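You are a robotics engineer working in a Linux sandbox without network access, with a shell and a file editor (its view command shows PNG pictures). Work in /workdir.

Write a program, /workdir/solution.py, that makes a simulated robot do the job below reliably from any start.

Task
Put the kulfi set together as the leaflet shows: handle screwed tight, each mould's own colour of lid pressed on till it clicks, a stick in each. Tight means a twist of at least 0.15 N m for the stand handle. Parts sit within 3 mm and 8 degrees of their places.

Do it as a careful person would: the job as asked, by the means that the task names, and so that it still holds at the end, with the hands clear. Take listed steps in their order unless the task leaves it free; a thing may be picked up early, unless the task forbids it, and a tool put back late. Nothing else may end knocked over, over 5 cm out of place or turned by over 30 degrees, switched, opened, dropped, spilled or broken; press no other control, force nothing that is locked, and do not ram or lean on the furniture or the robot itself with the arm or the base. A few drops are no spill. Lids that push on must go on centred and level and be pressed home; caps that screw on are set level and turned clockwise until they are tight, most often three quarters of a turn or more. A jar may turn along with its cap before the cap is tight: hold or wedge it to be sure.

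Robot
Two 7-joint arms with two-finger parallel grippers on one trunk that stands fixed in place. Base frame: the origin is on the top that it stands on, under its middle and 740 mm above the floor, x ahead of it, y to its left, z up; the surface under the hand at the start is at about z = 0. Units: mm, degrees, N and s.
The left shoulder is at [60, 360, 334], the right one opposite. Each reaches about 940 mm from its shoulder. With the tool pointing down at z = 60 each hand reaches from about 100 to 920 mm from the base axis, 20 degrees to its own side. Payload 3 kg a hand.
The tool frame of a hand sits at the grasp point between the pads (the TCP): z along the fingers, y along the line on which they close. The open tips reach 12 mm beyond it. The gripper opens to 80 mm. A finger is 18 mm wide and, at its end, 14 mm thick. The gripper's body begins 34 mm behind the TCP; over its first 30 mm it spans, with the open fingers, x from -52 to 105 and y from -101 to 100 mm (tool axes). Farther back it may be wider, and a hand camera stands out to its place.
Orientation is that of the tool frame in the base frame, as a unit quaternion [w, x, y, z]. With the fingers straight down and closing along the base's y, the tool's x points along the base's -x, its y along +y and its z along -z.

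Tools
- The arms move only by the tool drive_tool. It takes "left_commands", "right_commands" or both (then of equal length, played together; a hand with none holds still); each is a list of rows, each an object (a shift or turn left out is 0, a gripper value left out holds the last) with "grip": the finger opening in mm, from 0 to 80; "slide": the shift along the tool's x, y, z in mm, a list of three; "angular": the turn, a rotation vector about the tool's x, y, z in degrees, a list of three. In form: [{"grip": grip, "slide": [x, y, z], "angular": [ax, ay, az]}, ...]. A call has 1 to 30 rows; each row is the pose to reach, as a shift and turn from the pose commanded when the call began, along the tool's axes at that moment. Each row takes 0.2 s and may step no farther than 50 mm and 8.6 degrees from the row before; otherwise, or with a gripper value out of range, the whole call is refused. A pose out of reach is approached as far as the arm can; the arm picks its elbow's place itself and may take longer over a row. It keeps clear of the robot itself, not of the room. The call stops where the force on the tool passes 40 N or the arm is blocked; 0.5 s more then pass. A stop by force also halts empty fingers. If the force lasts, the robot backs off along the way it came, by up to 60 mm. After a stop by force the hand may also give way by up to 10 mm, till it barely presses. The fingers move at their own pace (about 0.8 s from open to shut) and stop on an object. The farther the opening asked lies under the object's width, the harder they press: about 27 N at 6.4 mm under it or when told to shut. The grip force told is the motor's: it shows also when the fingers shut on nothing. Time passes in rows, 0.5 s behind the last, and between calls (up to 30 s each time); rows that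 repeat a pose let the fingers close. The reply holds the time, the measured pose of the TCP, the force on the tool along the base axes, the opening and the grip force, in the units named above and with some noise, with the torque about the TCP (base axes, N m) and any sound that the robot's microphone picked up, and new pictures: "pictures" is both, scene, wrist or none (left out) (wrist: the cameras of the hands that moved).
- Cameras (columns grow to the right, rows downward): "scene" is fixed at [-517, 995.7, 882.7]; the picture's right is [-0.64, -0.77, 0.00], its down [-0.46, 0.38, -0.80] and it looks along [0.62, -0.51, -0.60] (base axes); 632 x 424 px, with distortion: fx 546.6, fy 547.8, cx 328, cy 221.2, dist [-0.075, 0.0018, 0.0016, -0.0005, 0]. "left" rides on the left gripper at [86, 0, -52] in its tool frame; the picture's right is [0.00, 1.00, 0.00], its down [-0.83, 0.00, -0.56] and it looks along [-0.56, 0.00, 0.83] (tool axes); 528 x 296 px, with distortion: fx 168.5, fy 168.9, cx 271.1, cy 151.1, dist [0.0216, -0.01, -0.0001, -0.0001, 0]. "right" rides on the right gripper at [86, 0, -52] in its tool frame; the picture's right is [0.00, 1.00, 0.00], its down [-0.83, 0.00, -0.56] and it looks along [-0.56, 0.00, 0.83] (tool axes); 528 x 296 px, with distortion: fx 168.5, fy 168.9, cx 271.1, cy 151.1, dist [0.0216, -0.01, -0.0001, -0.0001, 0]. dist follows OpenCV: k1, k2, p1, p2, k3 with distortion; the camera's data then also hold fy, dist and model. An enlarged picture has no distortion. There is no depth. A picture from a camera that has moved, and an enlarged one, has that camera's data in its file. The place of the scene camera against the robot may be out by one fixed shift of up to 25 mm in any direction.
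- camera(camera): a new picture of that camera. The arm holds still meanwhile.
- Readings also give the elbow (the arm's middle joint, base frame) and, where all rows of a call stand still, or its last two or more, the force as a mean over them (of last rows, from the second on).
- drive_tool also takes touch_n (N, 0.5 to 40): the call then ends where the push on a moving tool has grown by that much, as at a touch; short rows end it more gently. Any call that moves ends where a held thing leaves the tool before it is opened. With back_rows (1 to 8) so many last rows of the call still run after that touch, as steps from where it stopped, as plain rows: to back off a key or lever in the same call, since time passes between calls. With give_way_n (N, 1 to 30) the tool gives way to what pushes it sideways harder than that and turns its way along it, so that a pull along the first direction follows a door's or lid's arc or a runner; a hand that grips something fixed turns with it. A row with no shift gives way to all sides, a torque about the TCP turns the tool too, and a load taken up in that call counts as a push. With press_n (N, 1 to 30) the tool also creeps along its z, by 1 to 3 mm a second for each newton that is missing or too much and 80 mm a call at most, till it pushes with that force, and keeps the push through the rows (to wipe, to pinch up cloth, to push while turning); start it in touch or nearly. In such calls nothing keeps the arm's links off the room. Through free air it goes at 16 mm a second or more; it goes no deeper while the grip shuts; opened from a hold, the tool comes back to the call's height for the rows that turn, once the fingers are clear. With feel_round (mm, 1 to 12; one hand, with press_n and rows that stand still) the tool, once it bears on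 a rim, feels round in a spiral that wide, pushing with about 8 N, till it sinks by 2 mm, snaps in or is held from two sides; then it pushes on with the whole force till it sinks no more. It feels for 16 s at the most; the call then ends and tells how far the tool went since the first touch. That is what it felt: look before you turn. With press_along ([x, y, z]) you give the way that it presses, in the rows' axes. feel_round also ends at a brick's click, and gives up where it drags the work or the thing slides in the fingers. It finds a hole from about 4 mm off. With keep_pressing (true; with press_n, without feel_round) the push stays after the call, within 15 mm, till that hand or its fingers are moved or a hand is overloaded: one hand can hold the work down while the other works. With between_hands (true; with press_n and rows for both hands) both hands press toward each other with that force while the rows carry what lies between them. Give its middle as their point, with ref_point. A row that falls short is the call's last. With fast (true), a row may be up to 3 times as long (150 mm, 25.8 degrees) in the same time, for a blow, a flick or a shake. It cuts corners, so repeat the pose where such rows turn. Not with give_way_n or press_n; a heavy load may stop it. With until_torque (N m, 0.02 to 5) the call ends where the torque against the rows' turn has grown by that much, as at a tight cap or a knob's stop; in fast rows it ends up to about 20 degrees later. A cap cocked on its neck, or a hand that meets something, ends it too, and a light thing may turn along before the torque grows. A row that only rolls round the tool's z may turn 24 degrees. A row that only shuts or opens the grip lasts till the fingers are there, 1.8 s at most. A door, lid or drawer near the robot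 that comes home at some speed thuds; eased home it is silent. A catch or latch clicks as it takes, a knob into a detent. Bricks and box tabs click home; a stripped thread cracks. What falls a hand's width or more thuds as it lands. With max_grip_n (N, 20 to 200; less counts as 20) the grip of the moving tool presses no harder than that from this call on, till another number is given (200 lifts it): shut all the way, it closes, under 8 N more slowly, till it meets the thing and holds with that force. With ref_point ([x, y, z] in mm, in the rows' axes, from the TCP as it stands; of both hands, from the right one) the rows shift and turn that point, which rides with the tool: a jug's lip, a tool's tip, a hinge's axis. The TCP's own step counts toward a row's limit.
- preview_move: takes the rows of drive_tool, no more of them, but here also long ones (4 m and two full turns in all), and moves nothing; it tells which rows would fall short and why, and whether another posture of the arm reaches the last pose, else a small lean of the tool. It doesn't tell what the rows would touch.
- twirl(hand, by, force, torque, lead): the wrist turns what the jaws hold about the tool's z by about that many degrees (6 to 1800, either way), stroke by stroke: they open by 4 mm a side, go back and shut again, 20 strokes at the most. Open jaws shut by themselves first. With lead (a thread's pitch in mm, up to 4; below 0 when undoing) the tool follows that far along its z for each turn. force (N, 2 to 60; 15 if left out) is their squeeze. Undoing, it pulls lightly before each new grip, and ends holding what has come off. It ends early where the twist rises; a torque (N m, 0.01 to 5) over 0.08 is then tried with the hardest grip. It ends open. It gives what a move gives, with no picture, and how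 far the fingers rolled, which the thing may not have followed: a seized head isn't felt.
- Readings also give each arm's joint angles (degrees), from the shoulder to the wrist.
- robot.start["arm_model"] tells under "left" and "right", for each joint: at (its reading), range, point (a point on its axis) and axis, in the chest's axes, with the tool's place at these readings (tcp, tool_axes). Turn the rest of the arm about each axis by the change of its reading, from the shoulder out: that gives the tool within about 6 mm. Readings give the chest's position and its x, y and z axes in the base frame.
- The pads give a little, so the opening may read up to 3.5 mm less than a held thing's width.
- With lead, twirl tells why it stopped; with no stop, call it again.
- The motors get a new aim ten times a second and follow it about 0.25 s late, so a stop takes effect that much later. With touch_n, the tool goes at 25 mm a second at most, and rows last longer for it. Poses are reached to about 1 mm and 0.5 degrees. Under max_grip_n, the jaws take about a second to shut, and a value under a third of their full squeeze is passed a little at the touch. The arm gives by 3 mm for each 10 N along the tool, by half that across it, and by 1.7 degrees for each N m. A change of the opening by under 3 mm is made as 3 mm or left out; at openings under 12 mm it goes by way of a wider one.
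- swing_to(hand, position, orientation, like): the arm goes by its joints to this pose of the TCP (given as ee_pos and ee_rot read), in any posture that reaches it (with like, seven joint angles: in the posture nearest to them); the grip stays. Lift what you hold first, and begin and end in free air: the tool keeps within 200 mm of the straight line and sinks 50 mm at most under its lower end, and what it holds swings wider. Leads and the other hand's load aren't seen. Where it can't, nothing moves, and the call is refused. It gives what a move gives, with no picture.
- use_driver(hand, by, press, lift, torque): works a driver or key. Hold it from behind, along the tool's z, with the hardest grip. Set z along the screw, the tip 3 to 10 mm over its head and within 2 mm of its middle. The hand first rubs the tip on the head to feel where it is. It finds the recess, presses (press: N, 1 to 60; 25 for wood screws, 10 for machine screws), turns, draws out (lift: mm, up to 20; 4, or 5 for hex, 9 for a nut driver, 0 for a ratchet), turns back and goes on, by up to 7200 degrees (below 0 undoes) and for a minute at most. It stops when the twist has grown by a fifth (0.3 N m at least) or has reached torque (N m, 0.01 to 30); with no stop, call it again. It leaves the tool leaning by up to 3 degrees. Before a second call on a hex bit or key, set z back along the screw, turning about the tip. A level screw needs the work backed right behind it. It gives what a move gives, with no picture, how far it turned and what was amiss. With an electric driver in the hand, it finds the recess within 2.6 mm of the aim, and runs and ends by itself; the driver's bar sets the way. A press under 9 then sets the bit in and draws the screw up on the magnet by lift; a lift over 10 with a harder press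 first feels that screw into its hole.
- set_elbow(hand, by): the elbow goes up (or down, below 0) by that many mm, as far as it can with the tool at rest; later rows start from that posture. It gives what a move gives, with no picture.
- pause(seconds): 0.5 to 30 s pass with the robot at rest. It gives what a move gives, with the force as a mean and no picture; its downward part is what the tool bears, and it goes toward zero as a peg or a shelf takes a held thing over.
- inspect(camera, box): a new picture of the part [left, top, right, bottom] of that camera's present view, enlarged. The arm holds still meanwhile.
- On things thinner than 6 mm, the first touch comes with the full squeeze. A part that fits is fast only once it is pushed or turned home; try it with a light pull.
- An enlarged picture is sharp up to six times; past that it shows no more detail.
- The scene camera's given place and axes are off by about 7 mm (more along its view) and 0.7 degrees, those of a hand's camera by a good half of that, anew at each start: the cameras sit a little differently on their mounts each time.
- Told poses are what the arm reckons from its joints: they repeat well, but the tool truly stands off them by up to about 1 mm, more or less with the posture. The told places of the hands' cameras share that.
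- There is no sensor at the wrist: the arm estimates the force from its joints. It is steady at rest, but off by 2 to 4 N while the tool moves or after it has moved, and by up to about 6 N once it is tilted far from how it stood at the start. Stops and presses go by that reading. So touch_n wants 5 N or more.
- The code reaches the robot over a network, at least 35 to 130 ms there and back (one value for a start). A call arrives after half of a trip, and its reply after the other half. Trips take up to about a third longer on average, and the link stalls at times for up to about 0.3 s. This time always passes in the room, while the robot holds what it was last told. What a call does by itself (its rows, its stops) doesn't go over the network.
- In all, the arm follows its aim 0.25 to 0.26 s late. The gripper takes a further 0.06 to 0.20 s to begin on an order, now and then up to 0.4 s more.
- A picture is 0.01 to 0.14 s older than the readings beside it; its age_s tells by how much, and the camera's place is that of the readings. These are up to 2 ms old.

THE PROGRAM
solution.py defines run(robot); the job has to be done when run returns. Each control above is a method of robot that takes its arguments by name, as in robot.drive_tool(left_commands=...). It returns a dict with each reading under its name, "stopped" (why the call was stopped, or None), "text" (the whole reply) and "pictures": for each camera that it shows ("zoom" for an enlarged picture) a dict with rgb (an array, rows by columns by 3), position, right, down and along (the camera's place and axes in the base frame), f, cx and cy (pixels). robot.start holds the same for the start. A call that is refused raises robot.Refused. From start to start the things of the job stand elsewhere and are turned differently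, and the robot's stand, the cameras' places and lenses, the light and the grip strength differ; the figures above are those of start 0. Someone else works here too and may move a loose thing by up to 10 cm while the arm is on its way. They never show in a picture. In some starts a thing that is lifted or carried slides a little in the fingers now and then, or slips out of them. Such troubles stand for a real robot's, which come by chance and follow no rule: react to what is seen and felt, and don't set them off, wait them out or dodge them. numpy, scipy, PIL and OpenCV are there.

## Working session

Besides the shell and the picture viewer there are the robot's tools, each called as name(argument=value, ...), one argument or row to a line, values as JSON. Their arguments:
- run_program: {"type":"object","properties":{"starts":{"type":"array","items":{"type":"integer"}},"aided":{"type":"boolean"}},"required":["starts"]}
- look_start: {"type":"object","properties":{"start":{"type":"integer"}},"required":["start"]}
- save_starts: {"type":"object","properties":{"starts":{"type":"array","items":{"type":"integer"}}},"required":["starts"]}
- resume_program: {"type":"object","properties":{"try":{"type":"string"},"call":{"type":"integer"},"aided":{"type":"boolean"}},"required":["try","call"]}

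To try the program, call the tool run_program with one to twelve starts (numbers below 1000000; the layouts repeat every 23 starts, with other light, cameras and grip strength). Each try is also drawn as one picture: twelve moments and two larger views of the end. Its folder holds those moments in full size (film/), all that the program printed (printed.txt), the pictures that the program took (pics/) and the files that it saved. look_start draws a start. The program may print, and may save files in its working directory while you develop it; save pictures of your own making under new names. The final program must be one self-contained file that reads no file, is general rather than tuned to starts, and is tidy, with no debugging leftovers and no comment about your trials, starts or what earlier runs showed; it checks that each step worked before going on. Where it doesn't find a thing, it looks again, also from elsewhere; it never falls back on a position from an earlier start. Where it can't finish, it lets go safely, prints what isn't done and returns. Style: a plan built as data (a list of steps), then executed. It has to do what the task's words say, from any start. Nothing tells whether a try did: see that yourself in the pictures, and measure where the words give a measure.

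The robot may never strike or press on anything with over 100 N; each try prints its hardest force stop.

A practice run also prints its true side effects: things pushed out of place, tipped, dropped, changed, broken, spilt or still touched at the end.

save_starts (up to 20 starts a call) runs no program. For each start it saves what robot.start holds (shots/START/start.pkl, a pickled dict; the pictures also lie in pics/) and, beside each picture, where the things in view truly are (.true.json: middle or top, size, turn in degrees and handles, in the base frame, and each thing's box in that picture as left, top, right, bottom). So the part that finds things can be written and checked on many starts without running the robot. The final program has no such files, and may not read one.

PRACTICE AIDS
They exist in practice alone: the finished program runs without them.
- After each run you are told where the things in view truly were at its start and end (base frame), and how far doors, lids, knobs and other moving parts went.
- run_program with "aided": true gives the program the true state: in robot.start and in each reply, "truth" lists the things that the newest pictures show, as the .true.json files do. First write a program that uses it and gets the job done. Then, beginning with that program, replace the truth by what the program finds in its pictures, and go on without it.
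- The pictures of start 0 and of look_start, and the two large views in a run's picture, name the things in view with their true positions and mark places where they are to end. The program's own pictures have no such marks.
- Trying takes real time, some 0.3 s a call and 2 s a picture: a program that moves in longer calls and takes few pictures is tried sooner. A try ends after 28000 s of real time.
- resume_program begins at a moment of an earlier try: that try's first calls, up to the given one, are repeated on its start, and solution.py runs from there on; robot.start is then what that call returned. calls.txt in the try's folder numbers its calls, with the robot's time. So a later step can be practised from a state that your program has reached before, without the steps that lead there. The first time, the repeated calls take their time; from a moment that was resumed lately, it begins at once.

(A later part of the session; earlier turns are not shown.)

```bash
cd /workdir && sed -n '381,$p' src/d_job.py
```

```text
            room = np.minimum(room, norm((points - place)[..., :2], axis=-1) - 86)
        room = np.minimum(room, self.overview.inset[::3, ::3] - 30) - size
        cost = 0.05 * norm(points - near, axis=-1) + np.maximum(0, 70 - room) + abs(radius - 400) / 15
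        cost[(radius < 325) | (radius > 600) | (room < 8)] = np.inf
        for _ in range(5):
            spot = points.reshape(-1, 3)[cost.argmin()] * (1, 1, 0)
            if cost.min() < np.inf:
                yield pose(spot, (0, 0, bearing(spot - SHOULDER)))
            cost[norm(points - spot, axis=-1) < 60] = np.inf

    def set_down(self, avoid=()):
        """Put the load on a free spot of the table, so that the next grasp gets it nearer to being fitted."""
        arm, thing, room = self.arm, self.arm.load, Room(self.things())
        kind, shape = thing.kind, thing.shape

        def ways(choosy):
            for rank, stance in enumerate(resting_poses(kind)):
                lying = 45 < lean(stance) < 135
                for spot in self.free_spots(thing.middle, max(shape.radius, lying * shape.height / 2), avoid):
                    options = [self.placings(room, kind, arm.hold, arm.width, T, PARTS[kind].drop)
                               for T in spot @ spin(np.arange(0, 360 if lying else 1, 30)) @ stance]
                    for way in ranked(way for option in options for way in option[:1 if lying else 20])[:20:2]:
                        then = self.grasps(Thing(kind, way.T @ arm.hold)) if choosy else []
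                        if not choosy or any(detours(kind, w.grip) <= rank and w.cost < DETOUR for w in then):
                            yield way

        self.measure_load()
        way = self.go(itertools.chain(ways(True), ways(False)), 30)
        arm.descend(way.T, 18, way.rise or -10)
        self.check_load()
        thing.T, thing.stray = way.T @ arm.hold, True
        self.loose.append(thing)
        self.let_go(arm.width + 12)

    def put_aside(self, ways, avoid=()):
        self.pick(ranked(way._replace(cost=way.cost + 9 * max(1, detours(way.thing.kind, way.grip))) for way in ways))
        self.set_down(avoid)

    def make_room(self, thing):
        """Move away a loose part that keeps the hand from a thing, or the stand; failing that, take it askew."""
        groups = [[other] for other in self.movables(but=thing)]
        if thing.skin[:, 2].min() < 3:
            groups.append(list(self.stand.values()))
        groups = sorted(groups, key=lambda group: distance_to(group, thing.middle))[:5]
        for skews, enough in (((0,), len(self.grasps(thing)) + 4), (SKEWS, 1)):
            for count in range(len(groups) + 1):
                ways = self.grasps(thing, sum(groups[:count], []), skews)
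                if len(ways) < enough:
                    continue
                if not count:
                    return self.put_aside(ways)
                if groups[count - 1][0] in self.loose:
                    return self.put_aside(self.grasps(groups[count - 1][0]), [thing.middle])
                return self.slide_stand(*self.work_spot(*EASY_REACH, shun=thing))
        raise Trouble(f'the {thing} cannot be taken')

    def fetch(self, kind, colour, target, supports=()):
        """Take up a part so that it can be fitted at the target, by way of free spots if need be. Strays come first."""
        arm = self.arm
        for _ in range(12):
            room, self.leads = Room(self.things(but=supports)), [Thing(kind, target(), colour)]
            parts = [thing for thing in self.loose if (thing.kind, thing.colour) == (kind, colour)]
            if not parts:
                raise Trouble(f'no {self.leads[0]} is to be seen')

            @functools.lru_cache(None)
            def cost_of_fitting(grip):
                placings = self.placings(room, kind, inv(grip.T), grip.width, target()) if grip.fits else []
                return placings[0].cost if placings else DETOUR * (1 + max(1, detours(kind, grip)))

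            ways = [way._replace(cost=way.cost + cost_of_fitting(way.grip) + 9 * DETOUR * (not thing.stray))
                    for thing in parts for way in self.grasps(thing)]
            try:
                way = self.pick(ranked(ways))
            except NoWay:
                self.make_room(parts[-1])
                continue
            room = Room(self.things(but=supports))
            if way.grip.fits and self.placings(room, kind, arm.hold, arm.width, target()):
                return
            self.set_down()
        raise Trouble(f'the {self.leads[0]} cannot be brought to its place')

    def line_up(self, target, supports, measure):
        """Hold the load over its place and measure both. Returns the hand's pose that puts it there, and its rise."""
        arm, kind = self.arm, self.arm.load.kind
        part = PARTS[kind]
        for _ in range(3):
            ways = self.placings(Room(self.things(but=supports)), kind, arm.hold, arm.width, target())
            if kind == 'handle':
                ways.sort(key=lambda way: abs(polar(way.T)[3] - 50))
            way = self.go(ways, part.hover)
            self.measure_load()
            measure()
            goal = target() @ way.turn @ inv(arm.hold)
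            if lean(inv(way.T) @ goal) < 3 and norm((goal - way.T)[:3, 3]) < 8:
                return goal, way.rise
        raise Trouble(f'the {arm.load} does not stay put in the fingers')

    def bring(self, kind, colour, target, supports, measure):
        """Carry a part over its place and lower it till it rests there. Returns the hand's pose for that place."""
        arm, part = self.arm, PARTS[kind]
        self.fetch(kind, colour, target, supports)
        for nudge in NUDGES:
            goal, rise = self.line_up(target, supports, measure)
            goal = pose(moved(spin(bearing(goal[:3, 1]) - 90), np.array(nudge)) * (3 if part.slack else 1.2)) @ goal
            arm.move(raised(goal, part.hover))
            height = arm.descend(goal, part.entry, rise or -7)
            self.check_load()
            if part.rests[0] < height < part.rests[1]:
                return goal
            arm.move(raised(goal, max(part.hover, height + 15)), 20)
        raise Trouble(f'the {arm.load} does not go into its place')

    def leave(self, key, target):
        """Let go of the load in its place on the stand, and rise."""
        self.stand[key], self.arm.load.T = self.arm.load, target
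        self.let_go(self.arm.width + 7)

    def confirm(self, key, sway=0.0):
        """See that a part stands where it was left."""
        thing = self.stand[key]
        frame, before = pose((*thing.place[:2], 92)), thing.T
        seen = self.measure(self.arm.look_at([thing]), thing, (3, 3, 0, sway, sway, 0),
                            (1.5, 1.5, 0.7, sway + 0.4, sway + 0.4, 0.01), frame)
        if not seen or norm((inv(frame) @ thing.T @ inv(before) @ frame)[:3, 3]) > 3.5:
            del self.stand[key]
            raise Trouble(f'the {thing} is not in its place')

    # ---- the steps

    def park_right_arm(self):
        arm = Arm(self.robot, 'right')
        for goal in (np.r_[arm.aim[:2, 3], 430], np.array([295, -275, 700])):
            way = goal - arm.aim[:3, 3]
            arm.follow(pose(np.outer(eased(norm(way) / 45), way)) @ arm.aim)

    def find_parts(self):
        self.survey()
        if not (self.leaflet and self.block and self.stand):
            raise Trouble('the leaflet, the sticks or the base is not to be seen')

    def calibrate(self):
        """Learn how the camera sits on the hand, from the holder seen from several sides."""
        arm, sightings = self.arm, []
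        holder = next((thing for thing in self.loose if thing.kind == 'holder'), None)
        if not holder:
            raise Trouble('the holder is not to be seen')
        for standpoint in ((320, (0, -25, 25)), (220, (60, 40)), (220, (0, -20, 20), (25, 15)),
                           (220, (-75, -55, -95)), (220, (-140, -120))):
            self.look_over(holder.place, *standpoint)
            view = arm.look_at([holder], 16)
            if not self.measure(view, holder, (13, 13, 3, 0, 0, 4), (9, 9, 5, 1, 1, 4)):
                raise Trouble('the holder is not where it was')
            sightings.append((view, holder.T))
            holder.T = upright(holder.T)
        mount, misfit = solve_mount(sightings)
        if misfit > 0.8:
            raise Trouble('the holder was moved')
        arm.mount = mount
        self.overview = Overview([View(old.picture, arm.mount, arm.in_hand, old.gap) for old in self.overview.views])
        self.take_stock()
        if not (self.leaflet and self.block and self.stand):
            raise Trouble('the leaflet, the sticks or the base is not to be seen')
        self.calibrated = True

    def work_spot(self, least, wanted, shun=None):
        """The best place for the stand at `least` so far from the arm, and the loose things in the way there."""
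        start, movable = self.stand['base'].place, self.movables(but=shun)
        points = self.overview.points(2)[::2, ::2].reshape(-1, 3)
        radius = norm((points - SHOULDER)[:, :2], axis=1)
        keep = (radius > least) & (radius < 515) & (self.overview.inset[::2, ::2].ravel() > 60)
        keep &= norm(points - start, axis=1) < 400
        points, radius = points[keep], radius[keep]
        ways = start + (0, 0, 2) + np.linspace(0.2, 1, 17)[:, None, None] * (points - start) * (1, 1, 0)
        blocked = [thing.distance(ways).min(0) < (83 if thing.kind == 'holder' else 93) for thing in movable]
        cost = 60 * sum(blocked) + 0.03 * norm(points - start, axis=1) + 0.2 * np.maximum(0, wanted - radius)
        cost += 0.6 * np.maximum(0, 150 - self.leaflet.distance(points))
        cost += sum(0.4 * np.maximum(0, (125 if thing.kind == 'lid' else 105) - thing.distance(points))
                    for thing in self.loose if thing.kind != 'holder')
        if shun:
            cost += 2 * np.maximum(0, 190 - shun.distance(points))
        for thing in self.things(but=[*self.stand.values(), *movable]):
            cost += 1000 * (thing.distance(ways).min(0) < min(88, thing.distance(start + (0, 0, 2)) - 1))
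        best = cost.argmin()
        return points[best] * (1, 1, 0), [thing for thing, hit in zip(movable, blocked) if hit[best]]

    def slide_stand(self, spot, in_the_way):
        """Clear the way, then slide the stand to the spot by its topmost part."""
        arm, base, parts = self.arm, self.stand['base'], list(self.stand.values())
        top = self.stand.get('handle') or self.stand.get('holder') or base
        for thing in in_the_way:
            self.put_aside(self.grasps(thing), np.linspace(base.place, spot, 9))
        room = Room(self.things(but=parts))

        def share_of_way(T):
            steps = pose(np.outer(np.linspace(0.1, 1, 10), (spot - base.place) * (1, 1, 0))) @ T
            reach = np.minimum(leeway(steps), leeway(raised(steps, HOVER)))
            return np.cumprod((room.floor(steps, hand_skin(44))[1] < 0) & (reach > 0)).mean()

        for _ in range(4):
            if norm((spot - base.place)[:2]) < 8:
                return
            ways = [way._replace(cost=way.cost - 10 * share_of_way(way.T)) for way in self.grasps(top, [base])[:30]]
            way = self.take_hold(ranked(ways), lambda thing: self.glance_at_stand())
            shift, before = (spot - base.place) * (1, 1, 0) * share_of_way(arm.aim), arm.pose
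            stopped = arm.drive(pose(np.outer(eased(norm(shift) / 14), shift)) @ raised(arm.aim, 1))
            for thing in parts:
                thing.T = pose((arm.pose - before)[:3, 3] * (1, 1, 0)) @ thing.T
            self.let_go(way.grip.width + 12)
            if stopped:
                raise Trouble(f'the stand does not slide: {stopped}')
            self.look_over_stand()
        raise Trouble('the stand does not get to the work spot')

    def bring_stand_out(self, least, wanted):
        self.look_over_stand()
        if norm((self.stand['base'].place - SHOULDER)[:2]) < wanted:
            self.slide_stand(*self.work_spot(least, wanted))

    def seat_holder(self):
        base = self.stand['base']

        def target():
            return raised(base.T, HOLDER_ON_BASE)

        if 'holder' not in self.stand:
            self.look_over_stand()
            self.bring('holder', 'white', target, [base], lambda: None)
            self.leave('holder', target())
        self.look_over_stand()

    def turn_handle(self, most=360):
        """One clockwise stroke, pressing so that the stand holds still. Returns whether it took a firm twist."""
        arm, handle = self.arm, self.stand['handle']
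        start, axis = arm.aim, pose(handle.place)
        arm.follow(raised(start, -np.array([2, 4.5, PRESS])))
        rest, stroke = arm.twist, min(most, polar(start)[3] + 160)
        angles = stroke * eased(stroke / (8.3 if stroke > 60 else 3))
        stopped = arm.drive(raised(axis @ spin(-angles) @ inv(axis) @ start, -PRESS - angles / 360), until_torque=0.33)
        firm = 'torque' in stopped if stopped else arm.twist - rest > 0.22
        self.turned += polar(start)[3] - polar(arm.pose)[3]
        if not stopped:
            arm.follow([raised(arm.aim, PRESS)])
        height = max(HANDLE_HOME, HANDLE_ON_STUD - self.turned / 360)
        handle.T = raised(self.stand['holder'].T, height - HOLDER_ON_BASE)
        self.let_go(42, 35)
        return firm

    def start_handle(self):
        arm, holder = self.arm, self.stand['holder']

        def target():
            return raised(holder.T, HANDLE_ON_STUD - HOLDER_ON_BASE)

        if 'handle' not in self.stand:
            self.bring('handle', 'black', target, [holder], self.glance_at_stand)
            self.stand['handle'], arm.load = arm.load, None
            self.turn_handle()

    def tighten_handle(self):
        """Turn till a stroke takes a firm twist, and a short one after it does so again."""
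        arm, holder, handle = self.arm, self.stand['holder'], self.stand['handle']
        yaw, firm = bearing(handle.place - SHOULDER) + 68, 0
        for _ in range(16):
            self.go([Way(0, hand_pose(handle.place + 82 * UP, yaw))], 35)
            self.open_to(42)
            self.measure_stand(arm.look_at([holder, handle]), 6, 30)
            if firm == 2:
                break
            goal = hand_pose(handle.place + 82 * UP, yaw)
            arm.follow(sweep(arm.aim, raised(goal, 20)) + [raised(goal, height) for height in (12, 5, 0)])
            if arm.grip(0, max_grip_n=PARTS['handle'].force) or not arm.holds(30):
                raise Trouble('the fingers missed the handle')
            firm = firm + 1 if self.turn_handle(20 if firm else 360) else 0
        else:
            raise Trouble('the handle does not get tight')
        holder.T = holder.T @ spin(60 * round((self.leaflet.heading - 90 - holder.heading) / 60))

    def put_mould(self, seat):
        holder = self.stand['holder']

        def target():
            return holder.T @ pose(SEATS[seat] + (MOULD_ON_BASE - HOLDER_ON_BASE) * UP)

        if ('mould', seat) not in self.stand:
            self.bring('mould', PATTERN[seat], target, (), self.glance_at_stand)
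            self.leave(('mould', seat), target())
        self.confirm(('mould', seat))

    def put_on(self, kind, colour, support, height, supports):
        """Bring a lid or a stick to its place on the part that takes it. Returns the hand's pose and the part's."""
        def target():
            return pose(support.top + (height - support.shape.height) * UP)

        def measure():
            if not self.measure(self.arm.look_at([support]), support, (4, 4, 0, 0, 0, 0),
                                (2, 2, 0.4, 0.2, 0.2, 0.01), pose(support.top)):
                self.glance_at_stand()

        return self.bring(kind, colour, target, supports, measure), target()

    def put_lid(self, seat):
        arm, mould, clicks = self.arm, self.stand['mould', seat], self.arm.clicks
        if ('lid', seat) in self.stand:
            return
        goal, target = self.put_on('lid', PATTERN[seat], mould, LID_ON_MOULD, [mould])
        for force in (20, 28):
            if arm.clicks == clicks:
                arm.push_down(goal, arm.aim[2, 3] - goal[2, 3] - np.arange(1, 17), force)
        if arm.clicks == clicks:
            arm.move(raised(goal, HOVER), 20)
            raise Trouble('the lid does not click')
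        self.leave(('lid', seat), target)

    def put_stick(self, seat):
        if ('stick', seat) not in self.stand:
            _, target = self.put_on('stick', 'wood', self.stand['lid', seat], STICK_IN_LID, ())
            self.leave(('stick', seat), target)
        self.confirm(('stick', seat), sway=4)

    def stand_back(self):
        self.go(Way(0, from_polar(station)) for station in STATIONS[1:])

    # ---- when things go wrong

    def free_the_hand(self):
        """Put down what is in the fingers, or open them if they carry nothing, and rise."""
        arm = self.arm
        if arm.load:
            arm.grip(0)
        if arm.load and arm.holds(arm.width):
            arm.drive(sweep(arm.aim, raised(arm.aim, 15), 12))
            self.set_down()
        else:
            arm.load = None
            arm.grip(min(80, arm.gap + 10))
        arm.drive(sweep(arm.aim, raised(arm.aim, np.clip(230 - arm.aim[2, 3], 0, 90))))

    def recover(self):
        self.free_the_hand()
        self.survey()
        if self.calibrated:
            self.look_over_stand()

    def give_up(self):
        for action in (self.free_the_hand, self.stand_back):
            try:
                action()
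            except (Trouble, self.robot.Refused) as trouble:
                print(trouble)


# ------------------------------------------------------------------------------------- the plan

Step = namedtuple('Step', 'name action arguments', defaults=[()])
PLAN = [
    Step('lift the right arm out of the way', Job.park_right_arm),
    Step('find the parts', Job.find_parts),
    Step('calibrate the camera', Job.calibrate),
    Step('slide the base clear of the arm', Job.bring_stand_out, CLEAR_OF_ARM),
    Step('seat the holder on the base', Job.seat_holder),
    Step('slide the stand into easy reach', Job.bring_stand_out, EASY_REACH),
    Step('start the handle on its stud', Job.start_handle),
    Step('screw the handle tight', Job.tighten_handle),
    *[Step(f'stand a {colour} mould in seat {k + 1}', Job.put_mould, (k,)) for k, colour in enumerate(PATTERN)],
    *[Step(f'press a {colour} lid on mould {k + 1}', Job.put_lid, (k,)) for k, colour in enumerate(PATTERN)],
    *[Step(f'put a stick in lid {k + 1}', Job.put_stick, (k,)) for k in range(6)],
    Step('take the hand clear', Job.stand_back),
]
TRIES = 8


def run(robot):
    job, to_do, failures = Job(robot), list(PLAN), 0
    while to_do and failures < TRIES:
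        step = to_do[0]
        try:
            if failures:
                job.recover()
            step.action(job, *step.arguments)
            to_do, failures = to_do[1:], 0
        except (Trouble, robot.Refused) as trouble:
            print(f'{step.name}: {trouble}')
            failures += 1
    if to_do:
        job.give_up()
        print('Not done: ' + '; '.join(step.name for step in to_do))
    else:
        print('The kulfi set is put together.')
```

```bash
cd /workdir && ls runs | tail -5 && ls runs/025* && cat dev/lg && cat dev/build && cat dev/sc_drop.py && ls dev
```

```text
024_start11
024_start14
024_start9
025_start11
025_start2
runs/025_start11:
calls.txt
debug.pkl
film
film.png
log.txt
pics
printed.txt
solution.py

runs/025_start2:
calls.txt
debug.pkl
film
film.png
log.txt
pics
printed.txt
solution.py
#!/bin/bash
# lg run from to [width] : log lines between two sim times
awk -v a=$2 -v b=$3 '$1>=a && $1<=b' /workdir/runs/$1/log.txt | sed -E 's/ q=\[[^]]*\]//; s/ +/ /g; s/\[ /[/g; s/ rise 0.0//; s/-0\. /0 /g; s/\. / /g; s/; the commanded pose is now the measured one//; s/\[\] //' | cut -c1-${4:-170}
#!/bin/bash
# build final | build [steps] [scenario file]
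cd /workdir; cat src/a_geometry.py src/b_vision.py src/c_arm.py src/d_job.py > src/all.py
if [ "$1" = final ]; then cp src/all.py solution.py; else (cat src/all.py; echo "STOP_AFTER = ${1:-99}"; [ -n "$2" ] && cat $2; cat dev/dbg.py) > solution.py; fi
python3 -m py_compile solution.py && wc -l src/all.py
DROP = dict(holder=0.3, handle=0.7, mould=0.5, lid=0.6, stick=0.6)
def SCENARIO(plan):
    state = dict(left=None, rng=None)
    drive, pick = Arm.drive, Job.pick
    def new_pick(job, ways):
        if state['rng'] is None: state['rng'] = np.random.default_rng(int(job.robot.start['pictures']['left']['rgb'].sum()))
        way = pick(job, ways)
        first = not way.thing.stray
        state['left'] = int(state['rng'].integers(1, 62)) if first and state['rng'].random() < DROP[way.thing.kind] else None
        return way
    def new_drive(arm, path, **options):
        if arm.load and state['left'] is not None:
            if len(path) > state['left']:
                if state['left']: drive(arm, path[:state['left']], **options)
                state['left'] = None
                log('DROP', _say(arm.load)); arm.grip(min(80, arm.gap + 5)); raise Trouble('dropped')
            state['left'] -= len(path)
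        return drive(arm, path, **options)
    Arm.drive, Job.pick = new_drive, new_pick
    return plan
b1.py
build
dbg.py
e1.py
e10.py
e2.py
e3.py
e4.py
e5.py
e6.py
e7.py
e8.py
e9.py
ed.py
g1.py
g2.py
grid.py
h1.py
held.py
last
leaf.py
lg
lib0.py
m1.py
m19.pkl
m2.py
m3.py
m4.py
mock.py
mockall
mont.py
plan.py
ranges.py
refit.py
sc_drop.py
sc_pole.py
sf.py
show
show2
st.py
sv.py
t1.py
t2.py
vis0.py
```

```bash
cd /workdir && cat dev/dbg.py; grep -n -v -E 'drive|preview|fit ' runs/025_start11/printed.txt | head -40; wc -l runs/025_start*/log.txt
```

```text
# ======== development diagnostics
import re, pickle, time, traceback
np.set_printoptions(precision=1, suppress=True, linewidth=220)
_log = open('log.txt', 'w'); _state = dict(t=0, n=0, truth=None, cpu=time.process_time(), own=0.0, worst=0); _fits = []; _stocks = []; _exams = []
_print = print
def log(*a): _log.write(f"{_state['t']:.0f} " + ' '.join(str(x) for x in a) + '\n'); _log.flush()
def print(*a): log('PRINT', *a); _print(*[str(x)[:160] for x in a])
_NAME = {'base':'kulfi stand base','holder':'mould holder','mould':'kulfi mould','lid':'mould lid','handle':'stand handle','stick':'bamboo stick'}
class _Robot:
    def __init__(s, r): s._r = r; s.start = r.start; s.Refused = r.Refused; s.last = time.process_time()
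    def __getattr__(s, name):
        f = getattr(s._r, name)
        def call(**kw):
            think = time.process_time() - s.last; _state['own'] += think
            if think > 6: log(f'  think {think:.0f}s before', name)
            try: r = f(**kw)
            except s.Refused as e: log('REFUSED', name, e); raise
            finally: s.last = time.process_time()
            _state['n'] += 1; _state['t'] = r.get('time_s', _state['t'])
            if name in ('camera', 'inspect'): _state['truth'] = r.get('truth')
            heard = [l for l in r['text'].split('\n') if l.startswith('heard')]
            if r.get('stopped') or heard: log(f"  #{_state['n']} stop", re.sub(r'stopped in | .left hand.|the force on the tool changed by as much as was asked.*', '', str(r.get('stopped')))[:120], heard, 'z', r['left_ee_pos'][2], 'F', r['left_force'], 'gap', r['left_finger_gap'])
            elif name == 'drive_tool' and norm(r['left_force']) > 9: log(f"  #{_state['n']} force", r['left_force'], 'twist', r['left_wrist_torque'][2], 'grip', r['left_grasp_force'], 'z', r['left_ee_pos'][2])
            if name == 'preview_move' and 'fall short' in r['text']: log('  preview', r['text'][:200].replace('\n', ' '))
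            return r
        return call
def _truth(kind, T):
    L = _state['truth']
    if not L or kind not in _NAME: return ''
    c = moved(T, SHAPES[kind].bounds.mean(0)); L = [t for t in L if t['name'] == _NAME[kind]]
    if not L: return ''
    t = min(L, key=lambda t: norm(t['centre'] - c))
    if norm(t['centre'] - c) > 25: return ''
    return f"| err {c - t['centre']} tilt {t['tilt']}/{lean(T):.0f}" + (f" yaw {wrapped(bearing(T[:3,0]) - t['yaw'], 0, 60):.1f}" if kind in ('base', 'holder') else '')
def _pack(v): return dict(picture=v.picture, gap=v.gap, table=v.table, camera=v.camera, hand=v.hand)
def _say(t): return f"{t} {t.middle.round().astype(int)} lean {lean(t.T):.0f}" if t else 'None'
_fit = fit
def fit(views, thing, others, frame, search, spread):
    T0 = thing.T; q, T = _fit(views, thing, others, frame, search, spread)
    d = inv(frame) @ T @ inv(T0) @ frame; k = len(_fits)
    _fits.append(dict(n=_state['n'], views=[_pack(v) for v in views], thing=(thing.kind, T0, thing.colour), after=T, others=[(t.kind, t.T) for t in others], frame=frame, search=search, spread=spread, q=q))
    log(f"  fit{k} #{_state['n']} {thing} q={q:.2f} d={d[:3,3]} {Rotation.from_matrix(d[:3,:3]).as_rotvec(degrees=True)} {_truth(thing.kind, T)}")
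    return q, T
_identify = identify
def identify(guess, views, others):
    _exams.append(dict(n=_state['n'], guess=(guess.kind, guess.T, guess.colour), views=[_pack(v) for v in views], others=[(t.kind, t.T, t.colour) for t in others], truth=_state['truth']))
    r = _identify(guess, views, others); log(f'  identify{len(_exams) - 1}', _say(guess), len(views), 'views ->', _say(r)); return r
def _wrap(cls, name, text):
    f = getattr(cls, name)
    def g(self, *a, **k):
        r = f(self, *a, **k); log(' ', name, text(self, r, *a)); return r
    setattr(cls, name, g)
_wrap(Job, 'go', lambda s, r, *a: f"{polar(r.T).round().astype(int)} cost {r.cost:.1f} rise {r.rise:.1f} q={np.round(s.arm.joints).astype(int)} e{s.arm.elbow:.0f}")
_wrap(Job, 'set_down', lambda s, r, *a: _say(s.loose[-1]))
_wrap(Arm, 'descend', lambda s, r, *a: f'{r:.1f}')
_wrap(Job, 'take_hold', lambda s, r, *a: f'{_say(r.thing)} gap {s.arm.gap} moves {detours(r.thing.kind, r.grip)}')
_wrap(Job, 'turn_handle', lambda s, r, *a: f'firm {r} turned {s.turned:.0f}')
_wrap(Job, 'make_room', lambda s, r, *a: _say(a[0]))
_wrap(Job, 'work_spot', lambda s, r, *a: f'{r[0]} {[str(t) for t in r[1]]} leaflet {s.leaflet.distance(r[0]):.0f}')
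_solve = solve_mount
def solve_mount(sightings):
    T, e = _solve(sightings); log('  mount', T[:3, 3], Rotation.from_matrix(T[:3,:3]).as_rotvec(degrees=True).round(2).tolist(), f'misfit {e:.2f}'); return T, e
def _stock(s, r, *a):
    _stocks.append(dict(n=_state['n'], views=[(v.picture, v.gap) for v in s.overview.views], mount=s.arm.mount, in_hand=s.arm.in_hand, things=[(t.kind, t.T, t.colour) for t in s.things()], truth=_state['truth']))
    return f'{len(_stocks) - 1} missing {dict(s.missing())} ' + ' '.join(f"{t.kind[0]}{(t.colour or '-')[0]}({t.middle[0]:.0f},{t.middle[1]:.0f}{',L' if lean(t.T) > 30 else ''})" for t in s.things()[len(FIXTURES):] if t.kind != 'stick' and (t not in s.stand.values() or t.kind == 'base'))
_wrap(Job, 'take_stock', _stock); _wrap(Job, 'check_stock', _stock)
def _step(step):
    def action(job, *a):
        log(f"STEP #{_state['n']}", step.name, f"cpu {_state['own']:.0f}"); return step.action(job, *a)
    return Step(step.name, action, step.arguments)
if 'SCENARIO' in globals(): PLAN = SCENARIO(PLAN)
PLAN = [_step(s) for s in PLAN][:STOP_AFTER]
_run = run
def run(robot):
    try: _run(_Robot(robot))
    except Exception: log(traceback.format_exc()); raise
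    finally: pickle.dump(dict(fits=_fits, stocks=_stocks, exams=_exams), open('debug.pkl', 'wb'))
1:stand a yellow mould in seat 6: dropped
2:press a pink lid on mould 4: dropped
3:press a pink lid on mould 4: the arm stopped: stopped in row 9 (left hand): the held thing left the tool; the commanded pose is now the measured one
4:press a green lid on mould 5: dropped
5:put a stick in lid 1: the arm stopped: fell short
6:put a stick in lid 1: the arm stopped: fell short
7:put a stick in lid 1: the arm stopped: fell short
8:put a stick in lid 1: the arm stopped: fell short
9:put a stick in lid 1: the arm stopped: fell short
10:put a stick in lid 1: the arm stopped: fell short
11:put a stick in lid 1: the arm stopped: fell short
12:put a stick in lid 1: the arm stopped: fell short
13:Not done: put a stick in lid 1; put a stick in lid 2; put a stick in lid 3; put a stick in lid 4; put a stick in lid 5; put a stick in lid 6; take the hand clea
   457 runs/025_start11/log.txt
   964 runs/025_start2/log.txt
  1421 total
```

```bash
cd /workdir && tail -1 runs/025_start11/log.txt | cut -c1-200; grep -n -i 'fell short' runs/025_start11/log.txt | cut -c1-260 | head -20
```

```text
1340 PRINT Not done: put a stick in lid 1; put a stick in lid 2; put a stick in lid 3; put a stick in lid 4; put a stick in lid 5; put a stick in lid 6; take the hand clear
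371:1069 PRINT put a stick in lid 1: the arm stopped: fell short
383:1111 PRINT put a stick in lid 1: the arm stopped: fell short
395:1147 PRINT put a stick in lid 1: the arm stopped: fell short
407:1183 PRINT put a stick in lid 1: the arm stopped: fell short
419:1221 PRINT put a stick in lid 1: the arm stopped: fell short
431:1257 PRINT put a stick in lid 1: the arm stopped: fell short
443:1293 PRINT put a stick in lid 1: the arm stopped: fell short
455:1332 PRINT put a stick in lid 1: the arm stopped: fell short
```

```bash
cd /workdir && dev/lg 025_start11 1040 1115 330; grep -n -E '^ *(5[0-9][0-9]|6[0-9][0-9]) ' runs/025_start11/calls.txt | head -5; head -3 runs/025_start11/calls.txt | cut -c1-300
```

```text
1042 #664 stop row 12: z 25.4 F [-0.1, 1.3, 1.2] gap 25.4
1042 descend 0.5
1044 take_hold yellow lid [211 -9 10] lean 0 gap 13.3 moves 0
1051 go [-3 331 108 -147 0 0] cost 5.9 e660
1051 fit102 #671 yellow lid q=0.58 d=[1.1 -0.4 0.7] [-0.1 1.9 0 ] 
1051 fit103 #672 yellow mould q=0.79 d=[1.1 -1.5 0.2] [0 0 0.] | err [-0.1 0.7 0.2] tilt 0/0
1057 #675 stop row 14: z 109.0 F [1.6, -0.4, 1.9] gap 13.3
1057 descend 1.5
1060 #676 stop row 10: ['heard: snap'] z 107.5 F [0.2, 0.7, -0.8] gap 13.3
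1062 STEP #678 put a stick in lid 1 cpu 74
1062 preview left hand would fall short: row 12, 13, 14, 15, 16, 17, 18, 19, 20, 21 (row 12: the arm would meet the robot's body; short by 16.0 mm and 1.0 degrees; another posture of the arm reaches the last pose)
1069 PRINT put a stick in lid 1: the arm stopped: fell short
1077 go [-62 340 320 -70 0 20] cost 0.0 e581
1084 go [-62 340 320 0 0 35] cost 0.0 e660
1086 go [-40 400 320 0 0 15] cost 0.0 e661
1090 go [5 340 320 0 0 38] cost 0.0 e659
1092 go [30 400 320 0 0 15] cost 0.0 e656
1095 go [70 340 320 0 0 35] cost 0.0 e649
1098 check_stock 6 missing {} l-(653,-29) bw(39,177) bw(447,338)
1104 go [-3 383 159 0 0 0] cost 5.1 e657
1104 fit104 #708 holder q=0.64 d=[0.2 -0.1 -0.3] [0 0 -0.] | err [-0.2 0.8 0.1] tilt 0/0 yaw -0.7
1104 STEP #708 put a stick in lid 1 cpu 77
1104 preview left hand would fall short: row 13, 14, 15, 16 (row 13: the arm would meet the robot's body; short by 50.0 mm and 9.0 degrees; another posture of the arm reaches the last pose)
1111 PRINT put a stick in lid 1: the arm stopped: fell short
500:500 791.1 s preview_move
501:501 795.5 s drive_tool
502:502 797.4 s drive_tool
503:503 797.4 s inspect
504:504 799.1 s drive_tool
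1 1.8 s drive_tool
2 5.3 s drive_tool
3 5.7 s preview_move
```

```bash
cd /workdir && cat dev/ed.py && sed -n 1,200p dev/mock.py && sed -n '700,720p' runs/025_start11/calls.txt
```

```text
A,B,C,D=['/workdir/src/'+f for f in('a_geometry.py','b_vision.py','c_arm.py','d_job.py')]
G='/workdir/dev/dbg.py'
def sub(path, a, b, n=1):
    s=open(path).read(); assert s.count(a)>=1, (path,a)
    assert n==0 or s.count(a)==n, (s.count(a),a)
    open(path,'w').write(s.replace(a,b))
"""mock.py start [seed] : run the job's logic on a perfect robot (seed: scatter strays)"""
import os, sys, pickle, time, glob; sys.path.insert(0,'/workdir/src'); sys.path.insert(0,'/workdir/dev')
import numpy as np, all as M
from all import *
np.set_printoptions(precision=0, suppress=True, linewidth=220)
N=int(sys.argv[1]); seed=int(sys.argv[2]) if len(sys.argv)>2 else 0; verbose=len(sys.argv)>3
start=pickle.load(open(f'/workdir/shots/{N}/start.pkl','rb'))
new=glob.glob(f'/workdir/runs/02[023]_start{N}/debug.pkl')
if new: St=pickle.load(open(new[0],'rb'))['stocks'][1]; V=St['views']; MOUNT=St['mount']
else: V=pickle.load(open(glob.glob(f'/workdir/runs/01[56]_start{N}/views.pkl')[0],'rb')); MOUNT=np.eye(4)
class Refused(Exception): pass
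S=dict(t=0,job=None,width=30,step='',minclear={},cpu=0,last=time.process_time(),worst=0,rows=0)
class Robot:
    Refused=Refused
    def __init__(s):
        s.start=start; s.T={}; s.gap={}
        for side in('left','right'):
            w,x,y,z=start[side+'_ee_rot']; s.T[side]=pose(start[side+'_ee_pos'],Rotation.from_quat((x,y,z,w)).as_rotvec(degrees=True)); s.gap[side]=80
        s.in_hand=Arm(s,'left').in_hand
    def reply(s,stopped=None,text=''):
        d=time.process_time()-S['last']; S['cpu']+=d; S['t']+=d
        if d>S['worst']: S['worst']=d; S['worst_at']=S['step']
        r=dict(stopped=stopped,text=text)
        for side in s.T:
            x,y,z,w=Rotation.from_matrix(s.T[side][:3,:3]).as_quat()
            r.update({side+'_ee_pos':s.T[side][:3,3].tolist(),side+'_ee_rot':[w,x,y,z],side+'_finger_gap':s.gap[side],side+'_joint angles':[0]*7,side+'_wrist_torque':[0,0,0],side+'_elbow':[0,0,640]})
        C=s.T['left']@s.in_hand; p=dict(start['pictures']['left'],right=C[:3,0],down=C[:3,1],along=C[:3,2],position=C[:3,3]); r['pictures']=dict(left=p,zoom=p)
        S['last']=time.process_time(); return r
    def check(s,T):
        job=S['job']; pts=moved(T,hand_skin(round(s.gap['left']))[::2]); load=job.arm.load
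        for th in job.things():
            if norm(th.middle-T[:3,3])>400 or S.get('sliding') and th in job.stand.values(): continue
            for name,p in (('hand',pts),('load',moved(T@job.arm.hold,load.shape.skin[:200]) if load else None)):
                if p is None or th is load: continue
                d=th.distance(p).min()
                if d<0.5:
                    key=(S['step'],name,str(th)); S['minclear'][key]=min(S['minclear'].get(key,9),d)
    def drive_tool(s,left_commands=None,right_commands=None,**o):
        t0=time.process_time()
        side='left' if left_commands else 'right'; rows=left_commands or right_commands; A=s.T[side]; last=np.eye(4); assert 1<=len(rows)<=30
        stopped=None
        for row in rows:
            if 'grip' in row:
                assert 0<=row['grip']<=80
                s.gap[side]=row['grip'] or S['width']; S['t']+=1; continue
            D=pose(row['slide'],row['angular']); d=inv(last)@D; last=D
            assert norm(d[:3,3])<=50 and np.degrees(Rotation.from_matrix(d[:3,:3]).magnitude())<=8.6,(d,S['step'])
            s.T[side]=A@D; S['t']+=0.2; S['rows']+=1
            if side=='left':
                s.check(s.T[side])
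                if leeway(s.T[side])<-3: S['minclear'][(S['step'],'reach','')]=leeway(s.T[side])
            if 'until_torque' in o and S['job'].turned+np.degrees(Rotation.from_matrix(D[:3,:3]).magnitude())>1480: stopped='torque'; break
        S['t']+=0.6; S['last']+=time.process_time()-t0
        return s.reply(stopped)
    def preview_move(s,left_commands):
        assert len(left_commands)<=30
        return s.reply()
    def swing_to(s,hand,position,orientation,like):
        w,x,y,z=orientation; s.T[hand]=pose(position,Rotation.from_quat((x,y,z,w)).as_rotvec(degrees=True)); S['t']+=1; return s.reply()
    def camera(s,camera): return s.reply()
    def inspect(s,camera,box): return s.reply()
def push_down(self,goal,heights,force):
    heights=np.array(heights); keep=heights[heights>0.01]
    if heights.min()<=0: keep=np.r_[keep,0]
    self.drive(raised(goal,keep),touch_n=force); self.clicks+=force>=20
    return keep[-1]
Arm.push_down=push_down
look_round=Job.look_round
def lr(self,stations):
    look_round(self,stations); return [View(v[0],MOUNT,self.arm.in_hand,80) for v in V] if stations is STATIONS else []
Job.look_round=lr
Job.measure=lambda *a,**k:True
M.fit=lambda v,t,*a:(1.0,t.T)
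M.solve_mount=lambda s:(MOUNT,0)
Job.check_stock=lambda s:None; Job.search=lambda s,d:None
go=Job.go
def g(self,ways,hover=0):
    if verbose and isinstance(ways,list): L=ways
    else: L=[]
    S['carry']=True
    try: w=go(self,ways,hover); S['carry']=False
    except NoWay:
        S['carry']=False
        if verbose: print('   at',polar(self.arm.aim),'load',self.arm.load,len(L),'ways')
        for x in L[:6]: print('    ',x.thing and x.thing.middle,polar(x.T),f'{x.cost:.0f} lee {leeway(x.T):.0f} {leeway(raised(x.T,hover)):.0f}')
        raise
    S['width']=w.grip.width if w.grip else 30 if not self.arm.load else self.arm.width
    if verbose: print('    go',polar(w.T),f'cost {w.cost:.1f} rise {w.rise:.1f}',w.grip and detours(w.thing.kind,w.grip),f"t={S['t']:.0f}")
    return w
Job.go=g
sd=Job.set_down
def set_down(self,avoid=()):
    sd(self,avoid); th=self.loose[-1]; STATS['set']+=1
    if verbose: print('   set down',th,th.middle,round(lean(th.T)))
Job.set_down=set_down
rng=np.random.default_rng(seed); LOST=[]; P=float(os.environ.get('P',0.35)) if seed else 0; STATS=Counter()
follow=Arm.follow
def fo(self,path):
    job=S['job']
    if self.load and len(path)>12 and S.get('carry') and rng.random()<P and STATS[S['step']]<2:
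        STATS[S['step']]+=1
        k=rng.integers(1,len(path)); follow(self,path[:k]); th=self.load; c=th.middle
        for n in range(3000):
            k={'stick':1,'holder':0}.get(th.kind, rng.choice(3,p={'lid':(.4,.25,.35),'mould':(.1,.85,.05),'handle':(.1,.85,.05),'stick':(0,1,0),'holder':(1,0,0)}[th.kind]))
            th.T=pose(c*(1,1,0)+np.r_[rng.normal(0,(15 if k!=1 else 45)+n/20,2),0],(0,0,rng.uniform(0,360)))@th.shape.stances[k]
            if distance_to(job.things(),th.skin).min()>0.5 and job.overview.on_table(th.middle[None])[0]: break
        th.stray=True; LOST.append(th); self.load=None; robot.gap['left']=0; self.gap=0; STATS['slips']+=1
        near=sorted(job.things(),key=lambda t:t.distance(th.skin).min())[:2]
        S['stray']=f"{th} {th.middle} stance {k} head {round(th.heading)} r={norm((th.middle-SHOULDER)[:2]):.0f} near {[(t.kind,round(t.distance(th.skin).min())) for t in near]}"
        if verbose: print('  slip',S['stray'])
        raise Trouble('slip')
    follow(self,path)
Arm.follow=fo
def search(s,d): s.loose+=LOST; LOST.clear()
Job.search=search
mr=Job.make_room
def make_room(s,th):
    STATS['room']+=1
    if verbose: print('  make room',th)
    mr(s,th)
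Job.make_room=make_room
ss=Job.slide_stand
def slide(s,*a):
    S['sliding']=True; STATS['slide']+=1
    try: ss(s,*a)
    finally: S['sliding']=False
Job.slide_stand=slide
robot=Robot(); job=S['job']=Job(robot)
if os.environ.get('F'):
    for step in PLAN[:3]: step.action(job)
    st=pickle.load(open(os.environ['F'],'rb')); job.leaflet,job.block,job.stand,job.loose=st[:4]; P=0; verbose=True
    step=[s for s in PLAN if s.name==(st[7] if len(st)>7 else os.environ['STEP'])][0]
    print([(str(t),t.middle,round(lean(t.T))) for t in job.loose if t.stray]); step.action(job,*step.arguments); sys.exit()
for step in PLAN:
    S['step']=step.name; others=0
    if verbose: print(step.name)
    for failures in range(20):
        try:
            if failures: job.recover()
            step.action(job,*step.arguments); break
        except Trouble as e:
            if str(e)=='slip': continue
            others+=1
            if verbose: print('  trouble',e)
            if others==2:
                print('FAIL',N,seed,step.name,'|',e,'|',S.get('stray')); STATS['fail']+=1
                pickle.dump((job.leaflet,job.block,job.stand,job.loose,job.arm.load,job.arm.hold,job.arm.aim,step.name),open(f'/tmp/fail_{N}_{seed}_{STATS["fail"]}.pkl','wb'))
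                th=job.arm.load or [t for t in job.loose if t.stray][-1]; job.arm.load=None
                if th in job.loose: job.loose.remove(th)
                th.T=next(job.free_spots(th.middle,60,()))@th.shape.stances[th.kind=='stick']; job.loose.append(th)
                job.arm.aim=robot.T['left']=from_polar(STATIONS[2])
            if others==4: print('GIVE UP',N,seed,step.name,e); sys.exit()
    if 'calibrate' in step.name and job.missing(): print('missing',job.missing())
bad={k:round(float(v),1) for k,v in S['minclear'].items() if not (k[1]=='load' and (v>-3.5 or 'press' in k[0] and 'mould' in k[2] and v>-10.2 or 'put a' in k[0] and k[2]=='block' or 'put a' in k[0] and k[2].split()[0]==PATTERN[int(k[0][-1])-1] or 'seat the' in k[0] and k[2]=='base' or 'start the' in k[0] and k[2] in ('base','holder'))) and not (k[1]=='hand' and k[2] in('handle',) and 'handle' in k[0]) and not (k[1]=='hand' and k[2] in('base','holder') and 'slide' in k[0]) and not (k[1]=='hand' and k[2]=='handle' and v>-4)}
print(N,f"t={S['t']:.0f} cpu={S['cpu']:.0f} worst {S['worst']:.1f} at {S['worst_at']} rows {S['rows']} stand {job.stand['base'].place}",{k:STATS[k] for k in('slips','set','room','slide','fail')},bad)
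700 1092.2 s drive_tool
701 1092.3 s camera
702 1092.6 s preview_move
703 1095.3 s drive_tool
704 1097.6 s swing_to
705 1097.7 s camera
706 1099.6 s preview_move
707 1103.8 s drive_tool
708 1103.9 s inspect
709 1105.2 s preview_move
710 1105.4 s preview_move
711 1110.8 s drive_tool
712 1111.6 s drive_tool
713 1112.8 s drive_tool
714 1113.0 s preview_move
715 1117.2 s drive_tool
716 1118.0 s swing_to
717 1118.1 s camera
718 1118.3 s preview_move
719 1121.7 s drive_tool
720 1121.8 s camera
```

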